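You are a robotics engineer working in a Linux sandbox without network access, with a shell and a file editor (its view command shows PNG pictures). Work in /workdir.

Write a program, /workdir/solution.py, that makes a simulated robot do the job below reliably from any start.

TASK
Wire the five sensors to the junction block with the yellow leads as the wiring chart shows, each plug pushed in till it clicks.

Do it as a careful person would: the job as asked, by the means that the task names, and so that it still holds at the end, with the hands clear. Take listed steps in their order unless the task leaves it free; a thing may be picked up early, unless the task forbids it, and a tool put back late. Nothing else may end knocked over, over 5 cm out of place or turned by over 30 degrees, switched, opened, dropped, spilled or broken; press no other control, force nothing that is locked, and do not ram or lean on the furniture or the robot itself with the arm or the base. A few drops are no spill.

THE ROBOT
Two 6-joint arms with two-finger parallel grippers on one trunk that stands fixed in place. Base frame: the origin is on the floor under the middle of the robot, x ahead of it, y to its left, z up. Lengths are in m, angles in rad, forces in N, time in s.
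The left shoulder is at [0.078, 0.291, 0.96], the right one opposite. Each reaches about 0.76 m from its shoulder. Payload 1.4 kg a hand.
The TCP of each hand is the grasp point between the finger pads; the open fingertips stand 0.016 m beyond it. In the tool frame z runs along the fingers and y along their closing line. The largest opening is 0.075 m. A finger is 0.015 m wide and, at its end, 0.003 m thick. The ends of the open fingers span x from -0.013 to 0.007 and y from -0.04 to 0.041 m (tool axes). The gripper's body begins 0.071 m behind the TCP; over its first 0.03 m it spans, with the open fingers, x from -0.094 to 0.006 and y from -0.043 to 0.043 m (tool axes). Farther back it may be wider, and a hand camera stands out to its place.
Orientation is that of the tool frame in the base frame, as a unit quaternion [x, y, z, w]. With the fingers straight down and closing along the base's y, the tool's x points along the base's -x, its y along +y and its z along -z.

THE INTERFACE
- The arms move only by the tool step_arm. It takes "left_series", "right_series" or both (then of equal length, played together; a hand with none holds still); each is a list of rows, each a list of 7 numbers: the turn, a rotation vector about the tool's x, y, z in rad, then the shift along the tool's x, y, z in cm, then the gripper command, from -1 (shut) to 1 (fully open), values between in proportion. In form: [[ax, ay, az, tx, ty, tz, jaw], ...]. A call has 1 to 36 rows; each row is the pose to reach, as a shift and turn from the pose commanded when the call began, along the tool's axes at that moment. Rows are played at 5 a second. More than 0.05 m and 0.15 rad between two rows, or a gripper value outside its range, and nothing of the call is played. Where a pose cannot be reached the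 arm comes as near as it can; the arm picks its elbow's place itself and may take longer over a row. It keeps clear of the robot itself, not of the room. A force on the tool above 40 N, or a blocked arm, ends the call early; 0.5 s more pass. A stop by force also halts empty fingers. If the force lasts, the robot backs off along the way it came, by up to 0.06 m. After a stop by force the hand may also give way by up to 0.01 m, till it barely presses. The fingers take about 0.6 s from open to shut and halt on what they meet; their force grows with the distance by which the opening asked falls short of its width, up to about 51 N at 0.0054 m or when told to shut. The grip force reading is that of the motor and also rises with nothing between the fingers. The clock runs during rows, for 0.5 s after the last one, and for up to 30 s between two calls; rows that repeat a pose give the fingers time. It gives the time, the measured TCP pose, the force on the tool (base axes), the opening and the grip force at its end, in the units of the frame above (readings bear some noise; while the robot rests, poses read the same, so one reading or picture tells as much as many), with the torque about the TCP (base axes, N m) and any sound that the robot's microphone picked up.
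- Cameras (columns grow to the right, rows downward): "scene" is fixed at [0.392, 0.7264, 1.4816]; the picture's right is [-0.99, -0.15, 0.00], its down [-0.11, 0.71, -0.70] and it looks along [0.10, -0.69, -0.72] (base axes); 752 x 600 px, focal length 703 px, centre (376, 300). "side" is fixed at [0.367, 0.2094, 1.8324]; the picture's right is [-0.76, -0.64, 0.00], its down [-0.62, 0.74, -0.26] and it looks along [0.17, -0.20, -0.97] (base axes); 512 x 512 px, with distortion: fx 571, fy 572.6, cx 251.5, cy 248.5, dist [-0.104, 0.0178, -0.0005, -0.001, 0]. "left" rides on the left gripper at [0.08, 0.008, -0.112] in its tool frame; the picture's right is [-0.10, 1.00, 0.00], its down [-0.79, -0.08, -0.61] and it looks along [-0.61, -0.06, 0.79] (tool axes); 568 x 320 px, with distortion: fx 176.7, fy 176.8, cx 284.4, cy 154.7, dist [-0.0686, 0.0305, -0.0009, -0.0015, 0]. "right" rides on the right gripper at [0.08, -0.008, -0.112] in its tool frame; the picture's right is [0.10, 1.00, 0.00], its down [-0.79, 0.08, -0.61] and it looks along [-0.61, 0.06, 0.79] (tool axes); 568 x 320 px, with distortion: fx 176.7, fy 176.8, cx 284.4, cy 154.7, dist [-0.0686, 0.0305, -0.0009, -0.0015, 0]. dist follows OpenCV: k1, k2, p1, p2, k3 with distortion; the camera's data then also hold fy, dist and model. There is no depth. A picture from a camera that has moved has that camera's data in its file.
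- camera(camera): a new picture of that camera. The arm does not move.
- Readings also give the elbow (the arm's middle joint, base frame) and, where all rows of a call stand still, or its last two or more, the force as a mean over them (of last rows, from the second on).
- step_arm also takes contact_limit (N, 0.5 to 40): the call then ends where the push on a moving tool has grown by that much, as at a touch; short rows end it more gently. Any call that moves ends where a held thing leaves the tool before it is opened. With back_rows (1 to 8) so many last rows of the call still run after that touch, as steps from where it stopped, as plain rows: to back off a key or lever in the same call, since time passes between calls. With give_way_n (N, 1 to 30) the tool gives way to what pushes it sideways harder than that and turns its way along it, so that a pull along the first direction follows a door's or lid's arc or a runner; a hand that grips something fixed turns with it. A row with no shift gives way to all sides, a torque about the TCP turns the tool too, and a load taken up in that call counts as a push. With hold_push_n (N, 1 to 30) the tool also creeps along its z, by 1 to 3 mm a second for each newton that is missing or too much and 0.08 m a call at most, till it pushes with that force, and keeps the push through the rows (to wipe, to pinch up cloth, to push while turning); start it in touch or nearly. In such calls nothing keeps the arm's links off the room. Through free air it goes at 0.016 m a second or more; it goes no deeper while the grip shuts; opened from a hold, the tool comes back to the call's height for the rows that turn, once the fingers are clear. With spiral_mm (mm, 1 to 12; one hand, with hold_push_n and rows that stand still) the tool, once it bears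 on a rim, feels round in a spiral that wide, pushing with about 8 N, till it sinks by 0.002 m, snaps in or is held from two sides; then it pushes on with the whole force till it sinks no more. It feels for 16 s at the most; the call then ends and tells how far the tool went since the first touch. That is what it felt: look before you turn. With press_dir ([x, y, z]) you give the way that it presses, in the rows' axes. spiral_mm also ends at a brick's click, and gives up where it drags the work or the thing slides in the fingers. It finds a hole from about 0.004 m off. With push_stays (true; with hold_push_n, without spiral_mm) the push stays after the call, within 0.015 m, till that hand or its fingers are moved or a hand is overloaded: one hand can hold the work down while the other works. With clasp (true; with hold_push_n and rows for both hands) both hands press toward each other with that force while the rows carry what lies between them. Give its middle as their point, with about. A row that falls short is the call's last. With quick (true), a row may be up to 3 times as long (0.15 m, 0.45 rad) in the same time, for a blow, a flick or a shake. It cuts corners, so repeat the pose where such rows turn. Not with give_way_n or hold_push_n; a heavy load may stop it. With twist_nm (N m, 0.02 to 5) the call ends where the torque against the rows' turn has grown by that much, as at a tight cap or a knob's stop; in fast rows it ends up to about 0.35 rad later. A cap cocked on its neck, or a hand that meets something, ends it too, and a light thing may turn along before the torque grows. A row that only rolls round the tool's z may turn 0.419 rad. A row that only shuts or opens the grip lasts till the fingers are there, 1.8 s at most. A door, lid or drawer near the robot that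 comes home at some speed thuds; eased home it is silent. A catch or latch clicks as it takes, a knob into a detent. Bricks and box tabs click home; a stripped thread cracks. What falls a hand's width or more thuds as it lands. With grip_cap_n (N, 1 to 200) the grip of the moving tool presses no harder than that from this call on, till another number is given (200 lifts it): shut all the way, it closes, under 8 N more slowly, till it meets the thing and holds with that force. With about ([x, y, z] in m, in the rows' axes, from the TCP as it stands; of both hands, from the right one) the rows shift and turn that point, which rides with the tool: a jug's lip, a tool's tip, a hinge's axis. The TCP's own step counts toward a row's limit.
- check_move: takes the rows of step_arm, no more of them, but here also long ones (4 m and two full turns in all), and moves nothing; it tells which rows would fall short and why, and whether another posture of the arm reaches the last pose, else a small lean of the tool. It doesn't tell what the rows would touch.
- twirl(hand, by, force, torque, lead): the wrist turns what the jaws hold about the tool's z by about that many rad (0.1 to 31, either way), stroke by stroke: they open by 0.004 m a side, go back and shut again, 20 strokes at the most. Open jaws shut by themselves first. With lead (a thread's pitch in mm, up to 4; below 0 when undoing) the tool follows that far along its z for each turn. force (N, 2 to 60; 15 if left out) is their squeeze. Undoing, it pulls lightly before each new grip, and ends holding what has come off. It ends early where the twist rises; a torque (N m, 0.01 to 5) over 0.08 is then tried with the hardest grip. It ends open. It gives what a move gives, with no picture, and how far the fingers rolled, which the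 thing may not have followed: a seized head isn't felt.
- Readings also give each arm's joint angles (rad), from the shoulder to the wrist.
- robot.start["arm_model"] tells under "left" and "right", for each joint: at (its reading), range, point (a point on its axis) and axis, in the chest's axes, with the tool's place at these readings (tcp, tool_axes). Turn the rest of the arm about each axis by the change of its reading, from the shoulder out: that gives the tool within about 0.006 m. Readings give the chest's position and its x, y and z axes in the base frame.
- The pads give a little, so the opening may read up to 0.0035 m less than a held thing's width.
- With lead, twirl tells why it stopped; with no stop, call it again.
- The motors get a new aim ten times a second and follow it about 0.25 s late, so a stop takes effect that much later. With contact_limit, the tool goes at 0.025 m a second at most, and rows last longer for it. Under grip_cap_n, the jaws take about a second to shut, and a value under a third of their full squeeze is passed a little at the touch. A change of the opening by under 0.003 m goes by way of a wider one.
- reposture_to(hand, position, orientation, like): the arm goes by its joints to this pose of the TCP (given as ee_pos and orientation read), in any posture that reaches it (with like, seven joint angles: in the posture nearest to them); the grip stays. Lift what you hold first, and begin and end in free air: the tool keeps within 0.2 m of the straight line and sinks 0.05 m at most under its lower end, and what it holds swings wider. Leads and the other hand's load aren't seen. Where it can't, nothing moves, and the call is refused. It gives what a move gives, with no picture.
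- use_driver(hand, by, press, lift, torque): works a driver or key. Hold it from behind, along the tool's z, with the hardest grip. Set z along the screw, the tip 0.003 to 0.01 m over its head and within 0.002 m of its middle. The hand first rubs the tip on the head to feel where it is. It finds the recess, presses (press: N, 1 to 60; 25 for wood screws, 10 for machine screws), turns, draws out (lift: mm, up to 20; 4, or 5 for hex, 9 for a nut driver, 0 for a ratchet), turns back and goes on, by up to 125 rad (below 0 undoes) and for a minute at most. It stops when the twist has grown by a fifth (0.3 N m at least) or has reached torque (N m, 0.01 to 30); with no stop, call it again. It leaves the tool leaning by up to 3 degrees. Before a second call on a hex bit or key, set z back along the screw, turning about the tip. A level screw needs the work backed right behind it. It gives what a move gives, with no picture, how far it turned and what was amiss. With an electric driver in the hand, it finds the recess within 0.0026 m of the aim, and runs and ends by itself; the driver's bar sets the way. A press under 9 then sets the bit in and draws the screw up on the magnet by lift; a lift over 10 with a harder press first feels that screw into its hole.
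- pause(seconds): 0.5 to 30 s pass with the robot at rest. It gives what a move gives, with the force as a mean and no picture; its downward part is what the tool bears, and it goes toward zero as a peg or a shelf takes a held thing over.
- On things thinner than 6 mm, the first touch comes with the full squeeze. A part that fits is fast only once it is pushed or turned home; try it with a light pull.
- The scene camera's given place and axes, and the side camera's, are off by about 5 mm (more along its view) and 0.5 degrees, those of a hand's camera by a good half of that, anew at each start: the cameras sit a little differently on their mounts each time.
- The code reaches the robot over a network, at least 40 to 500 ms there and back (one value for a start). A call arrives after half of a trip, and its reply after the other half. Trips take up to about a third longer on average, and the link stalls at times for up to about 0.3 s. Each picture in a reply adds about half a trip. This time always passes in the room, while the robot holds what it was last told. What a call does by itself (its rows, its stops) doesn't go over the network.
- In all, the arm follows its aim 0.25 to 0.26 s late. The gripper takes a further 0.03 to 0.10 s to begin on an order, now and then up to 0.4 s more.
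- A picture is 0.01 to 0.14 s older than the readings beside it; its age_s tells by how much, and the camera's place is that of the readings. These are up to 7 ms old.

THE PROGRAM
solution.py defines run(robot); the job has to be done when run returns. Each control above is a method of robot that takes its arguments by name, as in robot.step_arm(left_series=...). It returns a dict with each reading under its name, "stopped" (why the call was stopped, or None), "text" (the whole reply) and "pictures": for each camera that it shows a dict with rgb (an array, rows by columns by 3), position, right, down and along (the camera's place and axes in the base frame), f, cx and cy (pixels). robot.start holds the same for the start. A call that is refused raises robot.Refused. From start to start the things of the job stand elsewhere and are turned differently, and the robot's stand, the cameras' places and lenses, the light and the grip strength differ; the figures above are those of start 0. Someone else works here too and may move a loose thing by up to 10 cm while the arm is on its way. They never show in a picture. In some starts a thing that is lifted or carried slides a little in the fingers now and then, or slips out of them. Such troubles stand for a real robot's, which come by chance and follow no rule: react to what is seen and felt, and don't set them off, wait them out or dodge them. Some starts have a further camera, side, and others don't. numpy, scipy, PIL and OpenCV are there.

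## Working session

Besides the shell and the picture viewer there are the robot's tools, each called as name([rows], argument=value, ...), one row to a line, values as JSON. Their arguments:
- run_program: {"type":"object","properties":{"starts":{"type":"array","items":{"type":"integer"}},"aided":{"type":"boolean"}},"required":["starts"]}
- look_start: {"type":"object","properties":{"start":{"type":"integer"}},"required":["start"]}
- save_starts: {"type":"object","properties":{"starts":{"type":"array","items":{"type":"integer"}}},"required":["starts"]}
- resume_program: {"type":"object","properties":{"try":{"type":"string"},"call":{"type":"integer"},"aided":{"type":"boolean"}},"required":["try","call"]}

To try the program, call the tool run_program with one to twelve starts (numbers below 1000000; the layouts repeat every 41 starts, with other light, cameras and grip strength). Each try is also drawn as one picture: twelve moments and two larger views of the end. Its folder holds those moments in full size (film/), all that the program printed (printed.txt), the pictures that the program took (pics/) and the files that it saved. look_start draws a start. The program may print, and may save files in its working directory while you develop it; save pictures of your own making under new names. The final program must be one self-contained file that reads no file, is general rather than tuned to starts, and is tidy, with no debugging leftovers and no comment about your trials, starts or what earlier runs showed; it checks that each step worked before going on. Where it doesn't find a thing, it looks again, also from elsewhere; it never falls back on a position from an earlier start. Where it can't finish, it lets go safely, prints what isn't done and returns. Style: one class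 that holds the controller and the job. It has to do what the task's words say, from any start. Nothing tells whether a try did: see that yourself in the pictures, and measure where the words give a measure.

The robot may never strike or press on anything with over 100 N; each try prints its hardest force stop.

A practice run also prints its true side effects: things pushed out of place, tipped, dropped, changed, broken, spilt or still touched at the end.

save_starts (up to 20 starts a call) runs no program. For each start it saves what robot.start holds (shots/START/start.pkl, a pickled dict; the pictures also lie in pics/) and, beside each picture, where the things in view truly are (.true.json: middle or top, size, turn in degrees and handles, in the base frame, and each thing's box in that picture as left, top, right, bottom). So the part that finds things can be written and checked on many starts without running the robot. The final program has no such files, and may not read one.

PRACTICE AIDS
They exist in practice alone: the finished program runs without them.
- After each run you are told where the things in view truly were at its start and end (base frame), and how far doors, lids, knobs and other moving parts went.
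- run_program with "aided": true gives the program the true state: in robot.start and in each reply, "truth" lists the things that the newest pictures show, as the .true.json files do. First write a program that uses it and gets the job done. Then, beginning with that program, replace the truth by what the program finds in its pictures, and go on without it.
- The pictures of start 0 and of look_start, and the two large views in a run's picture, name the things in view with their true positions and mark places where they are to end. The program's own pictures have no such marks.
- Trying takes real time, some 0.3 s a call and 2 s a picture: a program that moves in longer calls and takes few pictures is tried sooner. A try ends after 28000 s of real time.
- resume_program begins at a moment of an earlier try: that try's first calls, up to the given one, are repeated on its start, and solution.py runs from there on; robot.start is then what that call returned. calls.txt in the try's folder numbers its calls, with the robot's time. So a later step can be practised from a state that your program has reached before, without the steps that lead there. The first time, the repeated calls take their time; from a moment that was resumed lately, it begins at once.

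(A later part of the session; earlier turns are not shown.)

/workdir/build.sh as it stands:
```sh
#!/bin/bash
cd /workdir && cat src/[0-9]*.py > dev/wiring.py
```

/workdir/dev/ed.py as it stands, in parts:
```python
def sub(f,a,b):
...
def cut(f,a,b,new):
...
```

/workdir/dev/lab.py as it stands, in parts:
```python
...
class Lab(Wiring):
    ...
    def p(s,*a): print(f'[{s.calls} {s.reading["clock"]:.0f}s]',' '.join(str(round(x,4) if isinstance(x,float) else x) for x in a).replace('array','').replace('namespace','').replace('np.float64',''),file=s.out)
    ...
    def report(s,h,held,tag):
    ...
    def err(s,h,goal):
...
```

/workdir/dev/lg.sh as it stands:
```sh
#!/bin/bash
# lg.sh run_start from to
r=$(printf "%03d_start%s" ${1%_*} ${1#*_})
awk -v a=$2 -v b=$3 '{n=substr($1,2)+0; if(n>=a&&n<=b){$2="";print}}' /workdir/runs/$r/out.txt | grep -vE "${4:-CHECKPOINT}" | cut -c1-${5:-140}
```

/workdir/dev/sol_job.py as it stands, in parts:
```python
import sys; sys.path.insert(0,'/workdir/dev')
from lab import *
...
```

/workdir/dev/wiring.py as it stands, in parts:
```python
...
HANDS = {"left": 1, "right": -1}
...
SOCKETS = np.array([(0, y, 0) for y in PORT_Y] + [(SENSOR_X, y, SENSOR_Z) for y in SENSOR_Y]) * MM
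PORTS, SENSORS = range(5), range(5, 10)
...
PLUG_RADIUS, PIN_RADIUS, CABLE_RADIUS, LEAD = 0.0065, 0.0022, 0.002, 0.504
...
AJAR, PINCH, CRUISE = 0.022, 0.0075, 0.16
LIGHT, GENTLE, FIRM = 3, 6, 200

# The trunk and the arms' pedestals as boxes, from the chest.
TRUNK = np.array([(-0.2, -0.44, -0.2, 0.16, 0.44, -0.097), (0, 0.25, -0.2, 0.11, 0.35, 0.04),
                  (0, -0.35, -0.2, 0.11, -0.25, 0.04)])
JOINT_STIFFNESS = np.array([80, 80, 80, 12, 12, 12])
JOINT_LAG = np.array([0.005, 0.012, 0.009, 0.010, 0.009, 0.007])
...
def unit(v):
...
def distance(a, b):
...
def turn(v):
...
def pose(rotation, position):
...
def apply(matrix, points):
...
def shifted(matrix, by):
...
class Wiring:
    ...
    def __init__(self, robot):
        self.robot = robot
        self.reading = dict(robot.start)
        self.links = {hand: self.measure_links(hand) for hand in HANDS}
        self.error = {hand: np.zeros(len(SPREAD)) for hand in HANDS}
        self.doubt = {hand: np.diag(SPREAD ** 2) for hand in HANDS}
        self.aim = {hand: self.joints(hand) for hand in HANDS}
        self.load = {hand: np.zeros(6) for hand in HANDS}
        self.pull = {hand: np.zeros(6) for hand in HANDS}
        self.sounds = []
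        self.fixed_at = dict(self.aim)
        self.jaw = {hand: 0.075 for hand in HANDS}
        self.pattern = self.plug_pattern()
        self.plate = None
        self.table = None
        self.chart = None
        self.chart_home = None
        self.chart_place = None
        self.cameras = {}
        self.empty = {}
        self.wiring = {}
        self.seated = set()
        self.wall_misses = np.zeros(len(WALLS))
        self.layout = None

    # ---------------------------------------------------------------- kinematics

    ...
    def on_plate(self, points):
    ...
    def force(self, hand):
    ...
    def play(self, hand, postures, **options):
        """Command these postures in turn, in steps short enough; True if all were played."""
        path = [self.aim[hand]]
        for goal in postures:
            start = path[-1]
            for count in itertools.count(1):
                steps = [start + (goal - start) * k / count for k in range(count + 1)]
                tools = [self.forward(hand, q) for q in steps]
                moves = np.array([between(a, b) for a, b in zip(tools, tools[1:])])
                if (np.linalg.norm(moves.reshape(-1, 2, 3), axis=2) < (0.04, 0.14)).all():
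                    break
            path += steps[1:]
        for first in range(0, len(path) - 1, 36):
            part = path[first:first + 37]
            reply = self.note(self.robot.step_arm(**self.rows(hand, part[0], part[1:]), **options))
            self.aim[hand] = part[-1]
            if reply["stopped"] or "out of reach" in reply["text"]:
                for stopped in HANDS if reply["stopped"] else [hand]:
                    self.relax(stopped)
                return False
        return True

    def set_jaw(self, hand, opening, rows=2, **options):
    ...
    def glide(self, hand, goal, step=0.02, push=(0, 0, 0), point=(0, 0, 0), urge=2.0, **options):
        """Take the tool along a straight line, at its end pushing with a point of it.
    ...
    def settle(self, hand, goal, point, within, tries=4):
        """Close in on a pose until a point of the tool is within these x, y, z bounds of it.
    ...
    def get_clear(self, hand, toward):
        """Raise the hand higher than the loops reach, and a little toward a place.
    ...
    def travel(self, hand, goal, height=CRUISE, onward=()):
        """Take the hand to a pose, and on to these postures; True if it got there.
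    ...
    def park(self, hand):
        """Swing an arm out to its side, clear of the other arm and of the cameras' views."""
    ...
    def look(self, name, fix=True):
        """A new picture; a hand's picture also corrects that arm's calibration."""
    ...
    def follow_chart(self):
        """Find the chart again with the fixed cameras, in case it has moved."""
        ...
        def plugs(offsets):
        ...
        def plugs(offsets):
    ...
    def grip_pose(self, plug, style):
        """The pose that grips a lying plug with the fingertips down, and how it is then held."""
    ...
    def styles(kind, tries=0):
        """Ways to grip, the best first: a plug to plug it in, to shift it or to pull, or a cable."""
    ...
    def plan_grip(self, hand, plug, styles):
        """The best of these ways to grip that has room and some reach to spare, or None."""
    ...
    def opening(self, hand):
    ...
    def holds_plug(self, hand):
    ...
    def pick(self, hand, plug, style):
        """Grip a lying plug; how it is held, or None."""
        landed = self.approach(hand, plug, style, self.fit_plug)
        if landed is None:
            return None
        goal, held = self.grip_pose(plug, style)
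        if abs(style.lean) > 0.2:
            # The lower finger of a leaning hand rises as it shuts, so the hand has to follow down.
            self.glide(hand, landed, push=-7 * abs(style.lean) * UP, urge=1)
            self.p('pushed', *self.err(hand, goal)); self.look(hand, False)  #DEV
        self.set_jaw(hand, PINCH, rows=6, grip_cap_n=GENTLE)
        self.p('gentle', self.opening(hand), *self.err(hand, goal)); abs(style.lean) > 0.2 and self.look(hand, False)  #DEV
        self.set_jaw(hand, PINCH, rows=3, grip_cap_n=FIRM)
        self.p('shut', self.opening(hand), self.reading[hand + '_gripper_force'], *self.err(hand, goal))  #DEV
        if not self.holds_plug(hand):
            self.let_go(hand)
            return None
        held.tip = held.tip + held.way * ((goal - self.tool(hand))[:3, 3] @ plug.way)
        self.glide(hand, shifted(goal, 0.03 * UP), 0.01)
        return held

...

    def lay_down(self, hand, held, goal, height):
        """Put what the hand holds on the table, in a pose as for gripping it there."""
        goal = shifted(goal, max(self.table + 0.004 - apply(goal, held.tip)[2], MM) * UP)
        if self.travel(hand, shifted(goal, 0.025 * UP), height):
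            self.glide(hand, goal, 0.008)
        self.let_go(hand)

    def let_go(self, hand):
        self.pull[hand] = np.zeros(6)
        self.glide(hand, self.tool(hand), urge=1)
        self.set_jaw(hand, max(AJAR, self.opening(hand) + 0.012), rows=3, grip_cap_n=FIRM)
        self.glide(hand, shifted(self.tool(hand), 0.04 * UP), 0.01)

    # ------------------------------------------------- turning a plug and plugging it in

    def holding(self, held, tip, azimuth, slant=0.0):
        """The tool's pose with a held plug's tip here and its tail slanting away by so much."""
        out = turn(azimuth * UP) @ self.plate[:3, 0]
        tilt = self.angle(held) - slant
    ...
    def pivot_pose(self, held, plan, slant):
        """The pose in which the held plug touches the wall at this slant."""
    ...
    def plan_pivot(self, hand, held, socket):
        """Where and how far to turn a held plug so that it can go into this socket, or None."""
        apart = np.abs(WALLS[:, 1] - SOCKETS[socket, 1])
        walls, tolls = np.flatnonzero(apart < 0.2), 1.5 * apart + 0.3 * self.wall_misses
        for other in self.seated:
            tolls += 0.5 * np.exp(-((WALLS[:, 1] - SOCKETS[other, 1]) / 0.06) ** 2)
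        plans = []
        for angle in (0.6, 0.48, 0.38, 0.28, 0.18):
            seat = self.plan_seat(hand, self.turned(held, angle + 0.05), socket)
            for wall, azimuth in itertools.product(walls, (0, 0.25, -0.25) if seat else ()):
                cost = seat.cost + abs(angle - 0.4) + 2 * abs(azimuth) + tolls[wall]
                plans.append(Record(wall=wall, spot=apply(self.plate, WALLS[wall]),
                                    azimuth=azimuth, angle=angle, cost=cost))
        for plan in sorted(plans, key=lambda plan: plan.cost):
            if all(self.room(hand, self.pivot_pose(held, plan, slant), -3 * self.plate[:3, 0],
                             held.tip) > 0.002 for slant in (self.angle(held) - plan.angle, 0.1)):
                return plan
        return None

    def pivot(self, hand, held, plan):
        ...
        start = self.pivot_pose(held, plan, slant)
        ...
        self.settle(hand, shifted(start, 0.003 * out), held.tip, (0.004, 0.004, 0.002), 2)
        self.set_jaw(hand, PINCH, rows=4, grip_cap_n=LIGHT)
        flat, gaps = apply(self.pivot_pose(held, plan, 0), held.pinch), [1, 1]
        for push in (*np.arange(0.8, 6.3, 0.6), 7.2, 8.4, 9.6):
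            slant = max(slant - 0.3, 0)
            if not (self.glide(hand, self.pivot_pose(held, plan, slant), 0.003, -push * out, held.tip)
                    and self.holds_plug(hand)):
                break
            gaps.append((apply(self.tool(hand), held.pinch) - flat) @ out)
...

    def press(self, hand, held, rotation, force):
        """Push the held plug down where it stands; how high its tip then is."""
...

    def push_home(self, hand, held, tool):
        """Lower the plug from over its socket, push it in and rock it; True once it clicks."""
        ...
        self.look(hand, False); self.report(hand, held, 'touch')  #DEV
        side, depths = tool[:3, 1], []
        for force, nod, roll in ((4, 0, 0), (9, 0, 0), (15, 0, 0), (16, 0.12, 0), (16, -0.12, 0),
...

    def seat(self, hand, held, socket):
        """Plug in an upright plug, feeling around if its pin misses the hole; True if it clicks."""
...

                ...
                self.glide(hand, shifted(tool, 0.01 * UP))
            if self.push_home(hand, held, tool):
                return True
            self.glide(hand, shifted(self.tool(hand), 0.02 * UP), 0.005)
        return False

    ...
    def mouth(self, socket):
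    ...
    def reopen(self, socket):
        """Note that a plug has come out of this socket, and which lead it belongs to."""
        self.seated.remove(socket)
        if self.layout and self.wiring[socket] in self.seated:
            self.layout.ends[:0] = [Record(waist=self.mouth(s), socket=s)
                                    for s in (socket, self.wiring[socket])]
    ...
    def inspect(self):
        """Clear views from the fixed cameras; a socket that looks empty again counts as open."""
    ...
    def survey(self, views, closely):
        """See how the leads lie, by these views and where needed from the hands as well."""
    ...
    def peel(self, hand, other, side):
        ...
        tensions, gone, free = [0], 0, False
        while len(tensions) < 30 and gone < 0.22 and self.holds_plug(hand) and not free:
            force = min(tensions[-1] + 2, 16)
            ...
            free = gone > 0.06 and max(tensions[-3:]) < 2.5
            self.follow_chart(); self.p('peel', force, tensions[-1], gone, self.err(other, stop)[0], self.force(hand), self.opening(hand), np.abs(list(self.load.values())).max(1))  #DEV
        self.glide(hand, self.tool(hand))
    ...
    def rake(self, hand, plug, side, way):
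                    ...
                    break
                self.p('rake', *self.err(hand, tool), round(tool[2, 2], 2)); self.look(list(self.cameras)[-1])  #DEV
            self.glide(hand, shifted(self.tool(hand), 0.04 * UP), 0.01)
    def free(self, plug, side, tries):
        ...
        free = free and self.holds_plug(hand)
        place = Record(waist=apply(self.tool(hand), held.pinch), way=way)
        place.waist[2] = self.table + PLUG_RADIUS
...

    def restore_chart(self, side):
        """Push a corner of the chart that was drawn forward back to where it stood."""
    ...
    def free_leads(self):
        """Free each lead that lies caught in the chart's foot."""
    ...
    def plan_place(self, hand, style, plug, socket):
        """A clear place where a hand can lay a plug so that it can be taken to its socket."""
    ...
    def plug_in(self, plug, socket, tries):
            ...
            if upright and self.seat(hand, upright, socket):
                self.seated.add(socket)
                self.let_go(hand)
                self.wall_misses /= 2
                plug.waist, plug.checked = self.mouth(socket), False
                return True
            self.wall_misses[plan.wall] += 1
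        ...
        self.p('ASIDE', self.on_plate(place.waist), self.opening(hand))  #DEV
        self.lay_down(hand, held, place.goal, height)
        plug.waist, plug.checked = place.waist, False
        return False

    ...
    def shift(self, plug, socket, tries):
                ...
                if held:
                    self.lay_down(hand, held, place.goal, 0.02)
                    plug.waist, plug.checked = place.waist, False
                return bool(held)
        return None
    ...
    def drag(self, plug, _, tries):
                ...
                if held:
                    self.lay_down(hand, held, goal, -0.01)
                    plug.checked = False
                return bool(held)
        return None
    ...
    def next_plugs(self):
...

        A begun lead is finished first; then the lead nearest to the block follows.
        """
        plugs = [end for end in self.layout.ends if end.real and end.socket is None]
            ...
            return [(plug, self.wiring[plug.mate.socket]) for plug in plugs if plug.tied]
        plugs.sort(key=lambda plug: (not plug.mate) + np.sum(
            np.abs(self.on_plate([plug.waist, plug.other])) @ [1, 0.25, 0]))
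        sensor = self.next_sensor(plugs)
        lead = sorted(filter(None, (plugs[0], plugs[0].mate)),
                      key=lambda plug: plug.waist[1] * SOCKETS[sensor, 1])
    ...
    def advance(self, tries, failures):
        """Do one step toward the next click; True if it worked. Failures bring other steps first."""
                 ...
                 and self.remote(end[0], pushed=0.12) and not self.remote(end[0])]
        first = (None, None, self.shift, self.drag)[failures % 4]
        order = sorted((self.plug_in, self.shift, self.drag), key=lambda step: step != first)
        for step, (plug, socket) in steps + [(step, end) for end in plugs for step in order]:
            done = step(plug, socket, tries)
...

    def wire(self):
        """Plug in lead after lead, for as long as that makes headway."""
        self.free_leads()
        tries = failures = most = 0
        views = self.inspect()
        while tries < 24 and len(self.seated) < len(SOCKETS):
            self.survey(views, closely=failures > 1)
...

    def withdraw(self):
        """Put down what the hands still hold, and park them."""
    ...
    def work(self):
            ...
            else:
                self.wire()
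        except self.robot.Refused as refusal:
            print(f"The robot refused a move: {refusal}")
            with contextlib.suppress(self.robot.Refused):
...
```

```bash
cd /workdir; cp -r src src_bak_050; cat dev/ed.py; cat > tmp/e1.py <<'E'
import sys; sys.path.insert(0,'/workdir/dev')
from ed import *
sub('00','''LIGHT, GENTLE, FIRM = 3, 6, 200
''','''LIGHT, GENTLE, FIRM = 3, 6, 200

# How a plug is pushed home: the force of each push, and how far the hand nods and rolls in it.
PUSHES = ((4, 0, 0), (9, 0, 0), (15, 0, 0), (16, 0.12, 0), (16, -0.12, 0), (17, 0, 0.1),
          (17, 0, -0.1), (20, 0, 0))
''')
sub('00','''        self.seated = set()
''','''        self.seated = set()
        self.tugged = set()
        self.grips = {}
        self.handled = np.zeros(3)
''')
sub('20','''            if reply["stopped"] or "out of reach" in reply["text"]:
''','''            if reply["stopped"] and "left the tool" not in reply["text"]:
                self.tugged |= self.seated
            if reply["stopped"] or "out of reach" in reply["text"]:
''')
sub('20','''> 2.8:
                    return False''','''> 2.8:
                    self.tugged |= self.seated
                    return False''')
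cut('50','    def lay_down(','    def let_go(','''    def lay_down(self, hand, held, goal, height):
        """Put what the hand holds on the table, in a pose as for gripping it there.

        Gives where a plug then lies, also if it has slipped out before.
        """
        goal = shifted(goal, max(self.table + 0.004 - apply(goal, held.tip)[2], MM) * UP)
        if (self.opening(hand) > self.jaw[hand] + 0.002
                and self.travel(hand, shifted(goal, 0.025 * UP), height)):
            self.glide(hand, goal, 0.008)
        place = np.r_[apply(self.tool(hand), held.pinch)[:2], self.table + PLUG_RADIUS]
        self.let_go(hand)
        return place

    def moved(self, plug, place):
        """Note where a plug has got to."""
        plug.waist, plug.checked, self.handled = place, False, place

''')
sub('50','''        self.set_jaw(hand, PINCH, rows=4, grip_cap_n=LIGHT)
''','''        # A plug that is held by two of its edges slips out more easily.
        least = 5 if self.opening(hand) > 0.013 else LIGHT
        self.set_jaw(hand, PINCH, rows=4, grip_cap_n=least)
''')
sub('50','''            if not (self.glide(hand, self.pivot_pose(held, plan, slant), 0.003, -push * out, held.tip)
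                    and self.holds_plug(hand)):
''','''            grip = max(least, float(np.interp(push, (3.2, 3.8, 7.2), (LIGHT, 4.5, GENTLE))))
            if not (self.glide(hand, self.pivot_pose(held, plan, slant), 0.003, -push * out,
                               held.tip, grip_cap_n=grip) and self.holds_plug(hand)):
''')
sub('50','''1.5 * apart + 0.3 * self.wall_misses''','''1.5 * apart + 0.5 * self.wall_misses''')
cut('50','    def press(','    def push_home(','''    def press(self, hand, held, tool, force, nod=0, roll=0):
        """Push the held plug down where it stands, rocked out of this pose; its tip's height."""
        side = tool[:3, 1]
        rotation = turn(nod * side + roll * np.cross(side, UP)) @ tool[:3, :3]
        goal = pose(rotation, apply(self.tool(hand), held.tip) - rotation @ held.tip)
        self.glide(hand, goal, 0.002, -force * UP, held.tip, urge=1)
        self.p('press', force, np.round(1000 * (apply(self.tool(hand), held.tip) - self.at_mouth), 1), self.force(hand))  #DEV
        return apply(self.tool(hand), held.tip)[2]

''')
cut('50','        side, depths = tool[:3, 1], []','    def seat(','''        depths = []
        for push in PUSHES:
            depths.append(top[2] - self.press(hand, held, tool, *push))
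            on_rim = len(depths) == 3 and depths[2] < min(0.005, depths[0] + 0.002)
            if on_rim or "snap" in self.sounds[heard:]:
                break
        if "snap" not in self.sounds[heard:]: self.look(hand, False); self.report(hand, held, 'failed')  #DEV
        self.press(hand, held, tool, 19 if "snap" in self.sounds[heard:] else 1)
        return "snap" in self.sounds[heard:]

    def press_again(self, socket):
        """Grip a seated plug as when it went in and push it home, for a tug may have raised it."""
        hand, held, tool = self.grips[socket]
        self.at_mouth = self.mouth(socket); self.p('AGAIN', socket, hand)  #DEV
        for other in set(HANDS) - {hand}:
            self.park(other)
        self.jaw[hand] = AJAR
        if not self.travel(hand, shifted(tool, 0.05 * UP)):
            return
        for height in (0.03, 0):
            self.look(hand)
            self.glide(hand, shifted(tool, height * UP), 0.01)
            self.settle(hand, shifted(tool, height * UP), held.pinch, 0.002, 2)
        self.p('around', *self.err(hand, tool), self.force(hand))  #DEV
        self.set_jaw(hand, 0, rows=4, grip_cap_n=FIRM)
        self.p('gripped', self.opening(hand), *self.err(hand, tool), self.force(hand)); self.look(hand, False)  #DEV
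        if self.opening(hand) > 0.011:
            self.tugged.remove(socket)
            for push in PUSHES[3:]:
                self.press(hand, held, tool, *push)
        self.let_go(hand)
        self.look(hand, False)  #DEV
        self.get_clear(hand, tool[:3, 3])

''')
sub('50','''            if self.push_home(hand, held, tool):
                return True''','''            if self.push_home(hand, held, tool):
                self.grips[socket] = hand, held, shifted(tool, -PIN * UP)
                self.seated.add(socket)
                return True''')
sub('70','''                self.seated.add(socket)
                self.let_go(hand)
                self.wall_misses /= 2
                plug.waist, plug.checked = self.mouth(socket), False
''','''                self.let_go(hand)
                self.wall_misses /= 2
                self.moved(plug, self.mouth(socket))
''')
sub('70','''        self.lay_down(hand, held, place.goal, height)
        plug.waist, plug.checked = place.waist, False
''','''        self.moved(plug, self.lay_down(hand, held, place.goal, height))
''')
sub('70','''                    self.lay_down(hand, held, place.goal, 0.02)
                    plug.waist, plug.checked = place.waist, False
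''','''                    self.moved(plug, self.lay_down(hand, held, place.goal, 0.02))
''')
sub('70','''                    self.lay_down(hand, held, goal, -0.01)
                    plug.checked = False
''','''                    place = self.lay_down(hand, held, goal, -0.01)
                    self.moved(plug, place + spots[index].length * unit(plug.waist - place))
''')
sub('70','''        A begun lead is finished first; then the lead nearest to the block follows.
''','''        A begun lead is finished first. Then follows the lead that was moved last, for it lies on
        top, or else the one nearest to the block.
''')
sub('70','''        plugs.sort(key=lambda plug: (not plug.mate) + np.sum(
            np.abs(self.on_plate([plug.waist, plug.other])) @ [1, 0.25, 0]))
''','''        plugs.sort(key=lambda plug: (not plug.mate)
                   + np.sum(np.abs(self.on_plate([plug.waist, plug.other])) @ [1, 0.25, 0])
                   + 10 * distance([plug.waist, plug.other], self.handled).min(initial=0.05))
''')
sub('70','''        first = (None, None, self.shift, self.drag)[failures % 4]
''','''        # Where it is unclear which plug ends a begun lead, laying it apart helps to tell.
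        steps += [(self.shift, end) for end in plugs
                  if end[0].tied and end[0].mate.margin < 5 - tries / 3]
        first = (None, None, self.shift, self.drag)[failures % 4]
''')
sub('60','''        self.seated.remove(socket)
''','''        self.seated.remove(socket)
        self.tugged = set(self.seated)
''')
sub('65','''        while len(tensions) < 30 and''','''        while len(tensions) < 60 and''')
sub('65','''            self.follow_chart(); self.p('peel',''','''            self.p('peel',''')
sub('65','''; self.look(list(self.cameras)[-1])  #DEV''','''  #DEV''')
sub('50','''; self.look(hand, False)  #DEV
        self.set_jaw(hand, PINCH, rows=6''','''  #DEV
        self.set_jaw(hand, PINCH, rows=6''')
sub('50','''; abs(style.lean) > 0.2 and self.look(hand, False)  #DEV''','''  #DEV''')
E
python tmp/e1.py; cat dev/sol_job.py; grep -h -o 'margin [0-9]*' runs/050_start*/out.txt | awk '{print $2}' | sort -n | uniq -c | head -14 | tr '\n' ';'; grep -h 'left the tool' runs/050_start*/out.txt | head -2; python dev/sm.py 50 17 | head -40
```

```text
def sub(f,a,b):
    f='/workdir/'+(f if '.' in f else __import__('glob').glob(f'src/{f}*',root_dir='/workdir')[0]); s=open(f).read(); assert a in s,(f,a); open(f,'w').write(s.replace(a,b))
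def cut(f,a,b,new):
    f='/workdir/'+(f if '.' in f else __import__('glob').glob(f'src/{f}*',root_dir='/workdir')[0]); s=open(f).read(); i=s.index(a); j=s.index(b,i+1) if b else len(s); open(f,'w').write(s[:i]+new+s[j:])
import sys; sys.path.insert(0,'/workdir/dev')
from lab import *
def job(w):
    if w.plate is None: w.work()
    else: w.wire()
    w.p('END',sorted(w.seated))
run=guarded(job)
      7 0;     15 1;     18 2;      3 3;     19 4;      2 5;      2 6;      2 7;      2 8;      1 9;      2 10;      6 11;      2 12;      1 13;[703 1138s]    >> step_arm stopped in row 1 (right hand): the held thing left the tool; the commanded pose is now the measured one
[741 1209s]    >> step_arm stopped in row 6 (right hand): the held thing left the tool; the commanded pose is now the measured one
== 050_start17
 o12.4
87 P0r 96,-194 o12.4 v-4.4 p OK
146 P7l 128,377 high o12.4 v-5.1 p OK
193 D- 30,25 c
209 D- 30,25 c
242 P3r 121,-276 o12.4 LEFT v11.8
287 P3l 48,19
303 S- 42,20
318 D- 48,18 high
343 P4l 224,302 o12.0 v-2.4 p OK
407 P8r 46,-45 high o10.6
435 P8r 47,-52 high LEFT o6.8
464 S- 174,-113 o12.4
492 P8r 108,-139 o12.4 v-1.4 p OK
545 P3l 46,-31
559 P3l 46,-31
573 S- 46,-32 high LEFT o6.8 c
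615 D- 50,-41 high c c
660 P2l 245,114 o12.4 v-4.4 p OK
704 P9l 49,28
708 P9l 48,23 high o12.6 c SHED- {stopped in row 2 (left hand): the arm was blocked; the comma} {heard: pop} SHED1 v-1.3 {stopped in row 7 (left hand): the arm was blocked; the comma} UNSEATED0
817 S- 98,154 o12.4
844 P9l 100,187 o13.2 LEFT v6.
890 P9l 142,-40 high o12.2 c v0.2 c
962 S- 106,-22 high o7.2 c
1000 D- 67,97
1016 P0l 67,97 o13.2 LEFT v1.5
1062 P9r 107,-20 o12.4 c v-1.6 p OK
1132 P0l 39,74
1147 P0l 39,74
1161 S- 39,75
1175 D- 40,74 c c
1229 S- 69,29 o12.0 c
1270 P0l 153,190 o13.2 LEFT v7.1
1314 S- 60,134
1328 S- 59,111
1366 S- 38,87 [1416 2944s
```

```bash
cd /workdir; for d in runs/050_start* runs/037_start*; do echo $d $(grep -E 'survey|PLUG|SHIFT|DRAG|snap' $d/out.txt | awk '/survey/{m=-1; if(match($0,/margin [0-9]+/)) m=substr($0,RSTART+7,RLENGTH-7)+0; w=($0~/WRONGMATE/)?"!":""} /PLUG|SHIFT|DRAG/{ if(m>=0&&m<6) printf "%s%s%s%s ", substr($3,1,1), m, w,$1}'); done
```

```text
runs/050_start10
runs/050_start12 S4[497
runs/050_start13
runs/050_start14
runs/050_start15 P4[672 P4[689
runs/050_start16
runs/050_start17 P2[146 P5[435 S4[817 P4[844 P0[890 S1[962 D1[1000 P1[1016 P1[1062 P1[1132 P2[1147 S2[1161 D1[1175 S2[1229 P2[1270 S1[1314 S1[1328 S2[1366
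runs/050_start19 P1[630 P2[772 P4[921 P4[986 S4[1035 P4[1063 D5[1288
runs/050_start2
runs/050_start86
runs/037_start0
runs/037_start11
runs/037_start13
runs/037_start14 S2[290 P0![378 P1[394
runs/037_start18
runs/037_start19
runs/037_start3
runs/037_start4
runs/037_start5
runs/037_start6 P3![115 S2![130 S2[475 P2[504
runs/037_start7
runs/037_start9
```

```bash
cd /workdir; cat > tmp/e2.py <<'E'
import sys; sys.path.insert(0,'/workdir/dev')
from ed import *
cut('70','        # Where it is unclear which plug','        for step, (plug, socket) in steps','''        # Where it is unclear which plug ends a begun lead, laying it apart helps to tell.
        unclear = any(plug.tied and plug.mate.margin < 4 - tries / 4 for plug, _ in plugs)
        first = (None, None, self.shift, self.drag)[failures % 4]
        order = sorted((self.plug_in, self.shift, self.drag),
                       key=lambda step: (step != first, unclear and step == self.plug_in))
''')
cut('70','    def wire(self):','    def withdraw(','''    def plug_all(self):
        """Plug in lead after lead, for as long as that makes headway; True once all are in."""
        tries, failures, most = 0, 0, len(self.seated)
        views = self.inspect()
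        while tries < 24 and len(self.seated) < len(SOCKETS):
            self.survey(views, closely=failures > 1)
            failures = 0 if self.layout and self.advance(tries, failures) else failures + 1
            views = self.inspect()
            tries = 0 if len(self.seated) > most else tries + 1
            most = max(most, len(self.seated))
        return len(self.seated) == len(SOCKETS)

    def wire(self):
        """Plug in all leads, and push home again what may have been tugged at meanwhile."""
        rounds = 0
        while self.plug_all() and self.tugged and rounds < 3:
            for socket in sorted(self.tugged, key=lambda s: (self.grips[s][0], SOCKETS[s, 1])):
                self.press_again(socket)
            rounds += 1

''')
sub('70','''            else:
                self.wire()
''','''            else:
                self.free_leads()
                self.wire()
''')
cut('65','        place = Record(waist=apply(self.tool(hand), held.pinch), way=way)','    def restore_chart','''        plug.waist = np.r_[apply(self.tool(hand), held.pinch)[:2], self.table + PLUG_RADIUS]
        plug.way = way
        socket = min(SENSORS, key=lambda s: abs(SOCKETS[s, 1] - 0.17 * HANDS[hand]))
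        place = free and self.plan_place(hand, style, plug, socket)
        style = self.plan_grip(hand, plug, self.styles("pull")) or style
        goal = place.goal if place else self.grip_pose(plug, style)[0]
        self.p('freed', free, self.on_plate(plug.waist), self.on_plate(goal[:3, 3]))  #DEV
        self.moved(plug, self.lay_down(hand, held, goal, 0.02 if place else -0.01))
        return free

''')
E
python tmp/e2.py; ./build.sh; python -c "import sys; sys.path.insert(0,'dev'); import wiring"; dev/lg.sh 50_17 26 90 'pick fit|look|press' 150; python dev/tv.py scene 2 '50_17:range(26,90)' '50_17:range(145,195)'
```

```text
[28  calibrate right True [43. 43.]
[30  calibrate right True [54. 92.]
[32  calibrate right False [0. 0.]
[34  stretch right True [47. 51.]
[35  chart [ 0.3183 0.0452 -0.1999] 0.5971 [4.5267 7.4576] [4 3 2 1 0] [2 4 0 3 1]
[35  CHECKPOINT None
[36  survey 1 sure 1s
[36  FREE [ 0.3186 -0.3609 -0.0255] [ 0.1858 -0.9826 0. ] right ((0.0), 0, (0.0), (0.0))
[46  landed [-1.8 -0.5 -2.5] [-0.1 0.2 -0.1] [-5.7 -1. 3.1]
[47  gentle 0.0132 [-2.3 -0.8 -2.5] [-0.1 0.5 -0.1]
[48  shut 0.0124 43.4 [-2.5 -0.9 -2.7] [-0.1 0.7 -0.2]
[49  plan pull [ 0. 0. -0.6 0.1102 0.037 ]
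[49  draw [-0.8611 -0.5084 0. ] 0.2046
[52  follow [3. 4. 6.] 0.71
[54  follow [3. 4. 6.] 0.71
[56  follow [3. 4. 6.] 0.72
[58  follow [3. 4. 6.] 0.71
[64  CHECKPOINT None
[65  survey 1 UNSURE 218,183:m0.60l1 single 1s
[75  survey 5 UNSURE 214,179:m0.64l2 single 8s
[76  follow [3. 4. 6.] 0.71
[76  CHECKPOINT None
[77  survey 1 UNSURE 218,183:m0.60l1 single 1s
[87  survey 5 sure 57,-294:m0.46l10 7s
[87  PLUG 0 [ 0.0964 -0.1935 -0.0255] [ 0.0812 -0.9967 0. ] ('right', (0.0), 0.35, (0.0))
```

View /workdir/tmp/m.png

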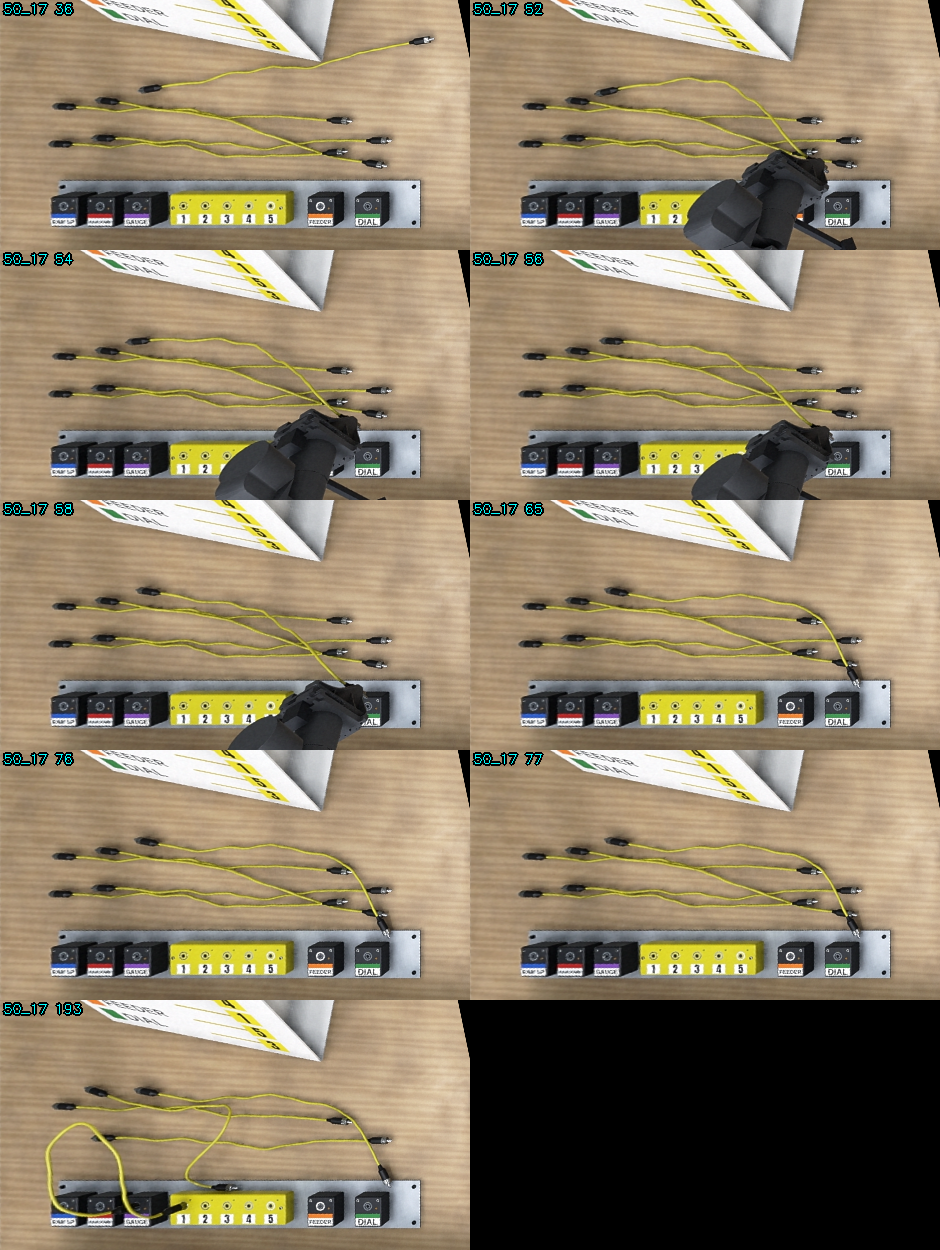

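```bash
cd /workdir; cat > devsol.sh <<'E'
#!/bin/bash
# self-contained logging build
cd /workdir && ./build.sh && { cat dev/wiring.py; grep -v -E '^sys.path|^from wiring' dev/lab.py; tail -n +3 dev/sol_job.py; } > solution.py && python -c "import solution"
E
chmod +x devsol.sh; ./devsol.sh
```

```text
(no output)
```

run_program(starts=[17,19,20,21,22,23,24,25], aided=true)

```text
start 17: the program ran to its end; ended at 1816 s after 847 calls; force stops 0; side effects: none; picture: runs/052_start17/film.png
truly, at the start (base frame, m): sensor lead middle [0.365, 0.17, 0.743]; sensor plug middle [0.378, 0.446, 0.747], turned 51.0 degrees; sensor plug middle [0.362, -0.106, 0.747], turned 5.0 degrees; sensor lead middle [0.38, 0.084, 0.743]; sensor plug middle [0.39, 0.36, 0.747], turned -7.0 degrees; sensor plug middle [0.384, -0.193, 0.747], turned -3.0 degrees; sensor lead middle [0.438, 0.162, 0.743]; sensor plug middle [0.453, 0.438, 0.747], turned -3.0 degrees; sensor plug middle [0.424, -0.115, 0.747], turned 3.0 degrees; sensor lead middle [0.407, 0.082, 0.747]; sensor plug middle [0.464, 0.353, 0.747], turned 173.0 degrees; sensor plug middle [0.337, -0.184, 0.747], turned -10.0 degrees; sensor lead middle [0.532, -0.006, 0.743]; sensor plug middle [0.487, 0.268, 0.747], turned 12.0 degrees; sensor plug middle [0.583, -0.278, 0.747], turned 12.0 degrees; wiring chart middle [0.676, 0.114, 0.873], turned -101.0 degrees
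truly, at the end (base frame, m): sensor lead middle [0.334, 0.194, 0.791]; sensor plug middle [0.266, 0.325, 0.793], turned -79.0 degrees; sensor plug middle [0.264, 0.049, 0.785], turned -113.0 degrees; sensor lead middle [0.38, 0.084, 0.743]; sensor plug middle [0.39, 0.36, 0.747], turned 5.0 degrees; sensor plug middle [0.384, -0.193, 0.747], turned 3.0 degrees; sensor lead middle [0.438, 0.16, 0.743]; sensor plug middle [0.455, 0.437, 0.747], turned -1.0 degrees; sensor plug middle [0.424, -0.117, 0.747], turned -1.0 degrees; sensor lead middle [0.296, 0.192, 0.804]; sensor plug middle [0.27, 0.391, 0.799], turned 77.0 degrees; sensor plug middle [0.264, 0.132, 0.785], turned 147.0 degrees; sensor lead middle [0.349, 0.2, 0.798]; sensor plug middle [0.267, 0.255, 0.793], turned 158.0 degrees; sensor plug middle [0.264, 0.174, 0.785], turned -46.0 degrees; foot bush middle [0.247, -0.503, 0.755], turned 180.0 degrees
Not plugged in: port 3, port 5, the blue sensor, the orange sensor, the green sensor.

start 19: the program ran to its end; ended at 3235 s after 1409 calls; force stops 0; side effects: none; picture: runs/052_start19/film.png
truly, at the start (base frame, m): sensor lead middle [0.392, -0.011, 0.745]; sensor plug middle [0.375, 0.264, 0.747], turned -177.0 degrees; sensor plug middle [0.393, -0.288, 0.747], turned -3.0 degrees; sensor lead middle [0.401, 0.063, 0.745]; sensor plug middle [0.396, 0.34, 0.747], turned -175.0 degrees; sensor plug middle [0.383, -0.213, 0.747], turned -13.0 degrees; sensor lead middle [0.466, 0.097, 0.743]; sensor plug middle [0.436, 0.372, 0.747], turned 7.0 degrees; sensor plug middle [0.496, -0.179, 0.747], turned 7.0 degrees; sensor lead middle [0.424, -0.032, 0.743]; sensor plug middle [0.41, 0.245, 0.747], turned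 6.0 degrees; sensor plug middle [0.438, -0.309, 0.747], turned 4.0 degrees; sensor lead middle [0.594, 0.073, 0.744]; sensor plug middle [0.642, 0.346, 0.747], turned -12.0 degrees; sensor plug middle [0.547, -0.2, 0.747], turned 171.0 degrees; wiring chart middle [0.678, 0.006, 0.873], turned -92.0 degrees
truly, at the end (base frame, m): sensor lead middle [0.39, 0.072, 0.792]; sensor plug middle [0.317, 0.155, 0.793], turned -133.0 degrees; sensor plug middle [0.314, 0.074, 0.785], turned -136.0 degrees; sensor lead middle [0.38, 0.097, 0.811]; sensor plug middle [0.316, 0.225, 0.793], turned 137.0 degrees; sensor plug middle [0.314, -0.052, 0.785], turned 135.0 degrees; sensor lead middle [0.401, 0.151, 0.834]; sensor plug middle [0.316, 0.295, 0.793], turned -46.0 degrees; sensor plug middle [0.314, 0.032, 0.785], turned -146.0 degrees; sensor lead middle [0.371, -0.062, 0.838]; sensor plug middle [0.313, -0.094, 0.786], turned 36.0 degrees; sensor plug middle [0.317, -0.194, 0.793], turned -90.0 degrees; sensor lead middle [0.378, 0.595, 0.751]; sensor plug middle [0.258, 0.649, 0.748], turned 45.0 degrees; sensor plug middle [0.256, 0.676, 0.748], turned 73.0 degrees; foot bush middle [0.297, -0.558, 0.755], turned 180.0 degrees
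Not plugged in: port 3, the green sensor.

start 20: the program ran to its end; ended at 1130 s after 667 calls; force stops 0; side effects: none; picture: runs/052_start20/film.png
truly, at the start (base frame, m): sensor lead middle [0.329, 0.132, 0.743]; sensor plug middle [0.323, 0.409, 0.747], turned 1.0 degrees; sensor plug middle [0.334, -0.145, 0.747], turned 4.0 degrees; sensor lead middle [0.362, 0.048, 0.743]; sensor plug middle [0.372, 0.324, 0.747], turned -1.0 degrees; sensor plug middle [0.344, -0.229, 0.747], turned 2.0 degrees; sensor lead middle [0.451, 0.128, 0.743]; sensor plug middle [0.413, 0.402, 0.747], turned 0.0 degrees; sensor plug middle [0.491, -0.145, 0.747], turned 5.0 degrees; sensor lead middle [0.363, -0.112, 0.745]; sensor plug middle [0.315, 0.16, 0.747], turned 10.0 degrees; sensor plug middle [0.376, -0.388, 0.747], turned -177.0 degrees; sensor lead middle [0.469, 0.015, 0.744]; sensor plug middle [0.505, 0.286, 0.747], turned 75.0 degrees; sensor plug middle [0.411, -0.254, 0.747], turned -15.0 degrees; spacer sleeve middle [0.292, -0.508, 0.767], turned 180.0 degrees
truly, at the end (base frame, m): sensor lead middle [0.328, -0.041, 0.801]; sensor plug middle [0.264, -0.044, 0.785], turned -23.0 degrees; sensor plug middle [0.266, -0.145, 0.793], turned -45.0 degrees; sensor lead middle [0.344, 0.132, 0.812]; sensor plug middle [0.267, 0.275, 0.793], turned -67.0 degrees; sensor plug middle [0.264, -0.002, 0.785], turned 180.0 degrees; sensor lead middle [0.345, 0.18, 0.83]; sensor plug middle [0.266, 0.345, 0.793], turned -68.0 degrees; sensor plug middle [0.264, 0.082, 0.785], turned -124.0 degrees; sensor lead middle [0.322, 0.102, 0.802]; sensor plug middle [0.267, 0.205, 0.793], turned 134.0 degrees; sensor plug middle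 [0.264, 0.124, 0.785], turned -157.0 degrees; sensor lead middle [0.319, -0.05, 0.834]; sensor plug middle [0.264, 0.04, 0.785], turned -167.0 degrees; sensor plug middle [0.266, -0.234, 0.793], turned 24.0 degrees; foot bush middle [0.247, -0.553, 0.755], turned 180.0 degrees
All five sensors are wired.

start 21: the program ran to its end; ended at 1023 s after 637 calls; force stops 0; side effects: none; picture: runs/052_start21/film.png
truly, at the start (base frame, m): sensor lead middle [0.334, 0.169, 0.743]; sensor plug middle [0.335, 0.446, 0.747], turned 1.0 degrees; sensor plug middle [0.333, -0.108, 0.747], turned 0.0 degrees; sensor lead middle [0.369, 0.002, 0.743]; sensor plug middle [0.367, 0.279, 0.747], turned 1.0 degrees; sensor plug middle [0.372, -0.275, 0.747], turned 1.0 degrees; sensor lead middle [0.431, 0.241, 0.744]; sensor plug middle [0.449, 0.517, 0.747], turned -4.0 degrees; sensor plug middle [0.414, -0.036, 0.747], turned 5.0 degrees; sensor lead middle [0.501, 0.082, 0.743]; sensor plug middle [0.473, 0.357, 0.747], turned 7.0 degrees; sensor plug middle [0.544, -0.192, 0.747], turned 11.0 degrees; sensor lead middle [0.441, 0.259, 0.743]; sensor plug middle [0.402, 0.531, 0.747], turned 19.0 degrees; sensor plug middle [0.423, -0.012, 0.758], turned 39.0 degrees; spacer sleeve middle [0.292, -0.408, 0.767], turned 180.0 degrees
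truly, at the end (base frame, m): sensor lead middle [0.331, 0.042, 0.8]; sensor plug middle [0.264, 0.056, 0.785], turned 0.0 degrees; sensor plug middle [0.266, -0.045, 0.793], turned -1.0 degrees; sensor lead middle [0.279, 0.192, 0.815]; sensor plug middle [0.267, 0.305, 0.793], turned -124.0 degrees; sensor plug middle [0.263, 0.224, 0.785], turned 101.0 degrees; sensor lead middle [0.312, 0.036, 0.808]; sensor plug middle [0.264, 0.14, 0.785], turned 43.0 degrees; sensor plug middle [0.266, -0.135, 0.793], turned 23.0 degrees; sensor lead middle [0.344, 0.32, 0.867]; sensor plug middle [0.266, 0.445, 0.793], turned -90.0 degrees; sensor plug middle [0.264, 0.182, 0.785], turned -112.0 degrees; sensor lead middle [0.346, 0.233, 0.802]; sensor plug middle [0.266, 0.375, 0.793], turned -11.0 degrees; sensor plug middle [0.264, 0.098, 0.785], turned 179.0 degrees; guide bush middle [0.247, -0.498, 0.753], turned 180.0 degrees
All five sensors are wired.

start 22: the program ran to its end; ended at 940 s after 573 calls; force stops 0; side effects: none; picture: runs/052_start22/film.png
truly, at the start (base frame, m): sensor lead middle [0.402, -0.11, 0.743]; sensor plug middle [0.37, 0.165, 0.747], turned -83.0 degrees; sensor plug middle [0.432, -0.385, 0.747], turned 1.0 degrees; sensor lead middle [0.436, 0.083, 0.744]; sensor plug middle [0.457, 0.36, 0.747], turned -8.0 degrees; sensor plug middle [0.424, -0.193, 0.747], turned -7.0 degrees; sensor lead middle [0.375, 0.082, 0.743]; sensor plug middle [0.382, 0.358, 0.747], turned -1.0 degrees; sensor plug middle [0.367, -0.195, 0.747], turned -4.0 degrees; sensor lead middle [0.475, 0.074, 0.744]; sensor plug middle [0.417, 0.343, 0.747], turned 4.0 degrees; sensor plug middle [0.523, -0.198, 0.747],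 turned -12.0 degrees; sensor lead middle [0.515, -0.004, 0.743]; sensor plug middle [0.551, 0.27, 0.747], turned -6.0 degrees; sensor plug middle [0.479, -0.279, 0.747], turned -12.0 degrees; wiring chart middle [0.719, -0.025, 0.873], turned -86.0 degrees
truly, at the end (base frame, m): sensor lead middle [0.377, 0.068, 0.803]; sensor plug middle [0.316, 0.155, 0.793], turned -134.0 degrees; sensor plug middle [0.314, 0.074, 0.785], turned -135.0 degrees; sensor lead middle [0.391, -0.12, 0.826]; sensor plug middle [0.315, -0.01, 0.785], turned -1.0 degrees; sensor plug middle [0.316, -0.285, 0.793], turned -24.0 degrees; sensor lead middle [0.364, -0.086, 0.802]; sensor plug middle [0.314, -0.094, 0.785], turned -45.0 degrees; sensor plug middle [0.316, -0.195, 0.793], turned 90.0 degrees; sensor lead middle [0.392, 0.109, 0.853]; sensor plug middle [0.316, 0.225, 0.793], turned 0.0 degrees; sensor plug middle [0.314, -0.052, 0.785], turned -112.0 degrees; sensor lead middle [0.388, 0.165, 0.883]; sensor plug middle [0.316, 0.295, 0.793], turned -102.0 degrees; sensor plug middle [0.314, 0.032, 0.785], turned -100.0 degrees; foot bush middle [0.297, -0.558, 0.755], turned 180.0 degrees
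All five sensors are wired.

start 23: the program ran to its end; ended at 2974 s after 1958 calls; force stops 3, the hardest at 40 N; side effects: none; picture: runs/052_start23/film.png
truly, at the start (base frame, m): sensor lead middle [0.545, 0.109, 0.743]; sensor plug middle [0.568, 0.385, 0.747], turned -4.0 degrees; sensor plug middle [0.522, -0.168, 0.747], turned -4.0 degrees; sensor lead middle [0.619, -0.022, 0.747]; sensor plug middle [0.582, 0.252, 0.747], turned 10.0 degrees; sensor plug middle [0.626, -0.3, 0.747], turned -177.0 degrees; sensor lead middle [0.661, 0.122, 0.743]; sensor plug middle [0.686, 0.398, 0.747], turned -1.0 degrees; sensor plug middle [0.636, -0.154, 0.747], turned -2.0 degrees; sensor lead middle [0.597, 0.073, 0.743]; sensor plug middle [0.611, 0.347, 0.747], turned 6.0 degrees; sensor plug middle [0.57, -0.201, 0.747], turned -7.0 degrees; sensor lead middle [0.74, -0.061, 0.743]; sensor plug middle [0.711, 0.214, 0.747], turned 7.0 degrees; sensor plug middle [0.77, -0.337, 0.747], turned 7.0 degrees; foot bush middle [0.447, -0.508, 0.755], turned 180.0 degrees
truly, at the end (base frame, m): sensor lead middle [0.541, 0.145, 0.781]; sensor plug middle [0.466, 0.205, 0.793], turned -91.0 degrees; sensor plug middle [0.463, 0.124, 0.785], turned 179.0 degrees; sensor lead middle [0.509, -0.022, 0.811]; sensor plug middle [0.464, -0.044, 0.785], turned 0.0 degrees; sensor plug middle [0.466, -0.145, 0.793], turned -134.0 degrees; sensor lead middle [0.522, -0.068, 0.799]; sensor plug middle [0.464, 0.04, 0.785], turned -1.0 degrees; sensor plug middle [0.466, -0.235, 0.793], turned -90.0 degrees; sensor lead middle [0.515, 0.127, 0.805]; sensor plug middle [0.466, 0.275, 0.793], turned -46.0 degrees; sensor plug middle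 [0.463, -0.002, 0.785], turned -180.0 degrees; sensor lead middle [0.511, 0.166, 0.816]; sensor plug middle [0.466, 0.344, 0.793], turned 178.0 degrees; sensor plug middle [0.463, 0.082, 0.785], turned 45.0 degrees
Traceback (most recent call last):
  File "solution.py", line 2183, in run
    try: f(w)
         ~^^^
  File "solution.py", line 2189, in job
    if w.plate is None: w.work()
                        ~~~~~~^^
  File "solution.py", line 2074, in work
    self.wire()
    ~~~~~~~~~^^
  File "solution.py", line 2049, in wire
    while self.plug_all() and self.tugged and rounds < 3:
          ~~~~~~~~~~~~~^^
  File "solution.py", line 2037, in plug_all
    views = self.inspect()
  File "solution.py", line 2125, in inspect
    if s.calls>getattr(s,'cap',1700): raise TimeoutError('call cap')
                                      ^^^^^^^^^^^^^^^^^^^^^^^^^^^^^^
TimeoutError: call cap

start 24: the program ran to its end; ended at 1947 s after 846 calls; force stops 0; side effects: none; picture: runs/052_start24/film.png
truly, at the start (base frame, m): sensor lead middle [0.474, 0.08, 0.751]; sensor plug middle [0.42, 0.348, 0.787], turned 169.0 degrees; sensor plug middle [0.495, -0.195, 0.747], turned 5.0 degrees; sensor lead middle [0.501, 0.168, 0.743]; sensor plug middle [0.483, 0.445, 0.747], turned 16.0 degrees; sensor plug middle [0.517, -0.109, 0.747], turned 16.0 degrees; sensor lead middle [0.587, 0.059, 0.743]; sensor plug middle [0.58, 0.337, 0.747], turned 2.0 degrees; sensor plug middle [0.593, -0.218, 0.747], turned 2.0 degrees; sensor lead middle [0.618, 0.135, 0.743]; sensor plug middle [0.611, 0.412, 0.747], turned 2.0 degrees; sensor plug middle [0.625, -0.143, 0.747], turned 2.0 degrees; sensor lead middle [0.555, 0.212, 0.743]; sensor plug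 middle [0.551, 0.489, 0.747], turned 2.0 degrees; sensor plug middle [0.559, -0.065, 0.747], turned 1.0 degrees; foot bush middle [0.397, -0.408, 0.755], turned 180.0 degrees
truly, at the end (base frame, m): sensor lead middle [0.478, 0.232, 0.799]; sensor plug middle [0.417, 0.375, 0.793], turned -88.0 degrees; sensor plug middle [0.415, 0.098, 0.785], turned 180.0 degrees; sensor lead middle [0.489, 0.347, 0.778]; sensor plug middle [0.465, 0.286, 0.759], turned -58.0 degrees; sensor plug middle [0.414, 0.224, 0.786], turned -154.0 degrees; sensor lead middle [0.59, 0.064, 0.743]; sensor plug middle [0.581, 0.34, 0.747], turned 11.0 degrees; sensor plug middle [0.593, -0.214, 0.747], turned 10.0 degrees; sensor lead middle [0.618, 0.135, 0.743]; sensor plug middle [0.611, 0.412, 0.747], turned 2.0 degrees; sensor plug middle [0.625, -0.143, 0.747], turned 2.0 degrees; sensor lead middle [0.529, 0.345, 0.753]; sensor plug middle [0.47, 0.24, 0.748], turned -152.0 degrees; sensor plug middle [0.531, 0.186, 0.747], turned -165.0 degrees
Not plugged in: port 2, port 3, port 5, the blue sensor, the purple sensor, the orange sensor, the green sensor.

start 25: the program ran to its end; ended at 1083 s after 680 calls; force stops 0; side effects: none; picture: runs/052_start25/film.png
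truly, at the start (base frame, m): sensor lead middle [0.448, 0.023, 0.743]; sensor plug middle [0.458, 0.3, 0.747], turned -96.0 degrees; sensor plug middle [0.45, -0.254, 0.747], turned -4.0 degrees; sensor lead middle [0.466, 0.088, 0.743]; sensor plug middle [0.436, 0.363, 0.747], turned 6.0 degrees; sensor plug middle [0.508, -0.186, 0.747], turned -74.0 degrees; sensor lead middle [0.497, 0.016, 0.743]; sensor plug middle [0.511, 0.293, 0.747], turned -1.0 degrees; sensor plug middle [0.484, -0.261, 0.747], turned -1.0 degrees; sensor lead middle [0.617, 0.013, 0.746]; sensor plug middle [0.654, 0.287, 0.747], turned 172.0 degrees; sensor plug middle [0.582, -0.262, 0.747], turned -8.0 degrees; sensor lead middle [0.618, -0.062, 0.746]; sensor plug middle [0.684, 0.207, 0.747], turned 163.0 degrees; sensor plug middle [0.551, -0.33, 0.748], turned -24.0 degrees; foot bush middle [0.347, -0.508, 0.755], turned 180.0 degrees
truly, at the end (base frame, m): sensor lead middle [0.436, 0.13, 0.794]; sensor plug middle [0.367, 0.275, 0.793], turned -88.0 degrees; sensor plug middle [0.363, -0.002, 0.785], turned -180.0 degrees; sensor lead middle [0.451, 0.201, 0.838]; sensor plug middle [0.366, 0.345, 0.793], turned -90.0 degrees; sensor plug middle [0.365, 0.082, 0.785], turned 180.0 degrees; sensor lead middle [0.434, -0.071, 0.806]; sensor plug middle [0.363, -0.045, 0.785], turned 0.0 degrees; sensor plug middle [0.367, -0.145, 0.793], turned -46.0 degrees; sensor lead middle [0.441, -0.089, 0.875]; sensor plug middle [0.365, 0.04, 0.785], turned 0.0 degrees; sensor plug middle [0.366, -0.235, 0.793], turned -135.0 degrees; sensor lead middle [0.437, 0.147, 0.795]; sensor plug middle [0.366, 0.205, 0.793], turned -179.0 degrees; sensor plug middle [0.363, 0.124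, 0.785], turned -136.0 degrees; foot bush middle [0.347, -0.553, 0.755], turned 180.0 degrees
All five sensors are wired.
```

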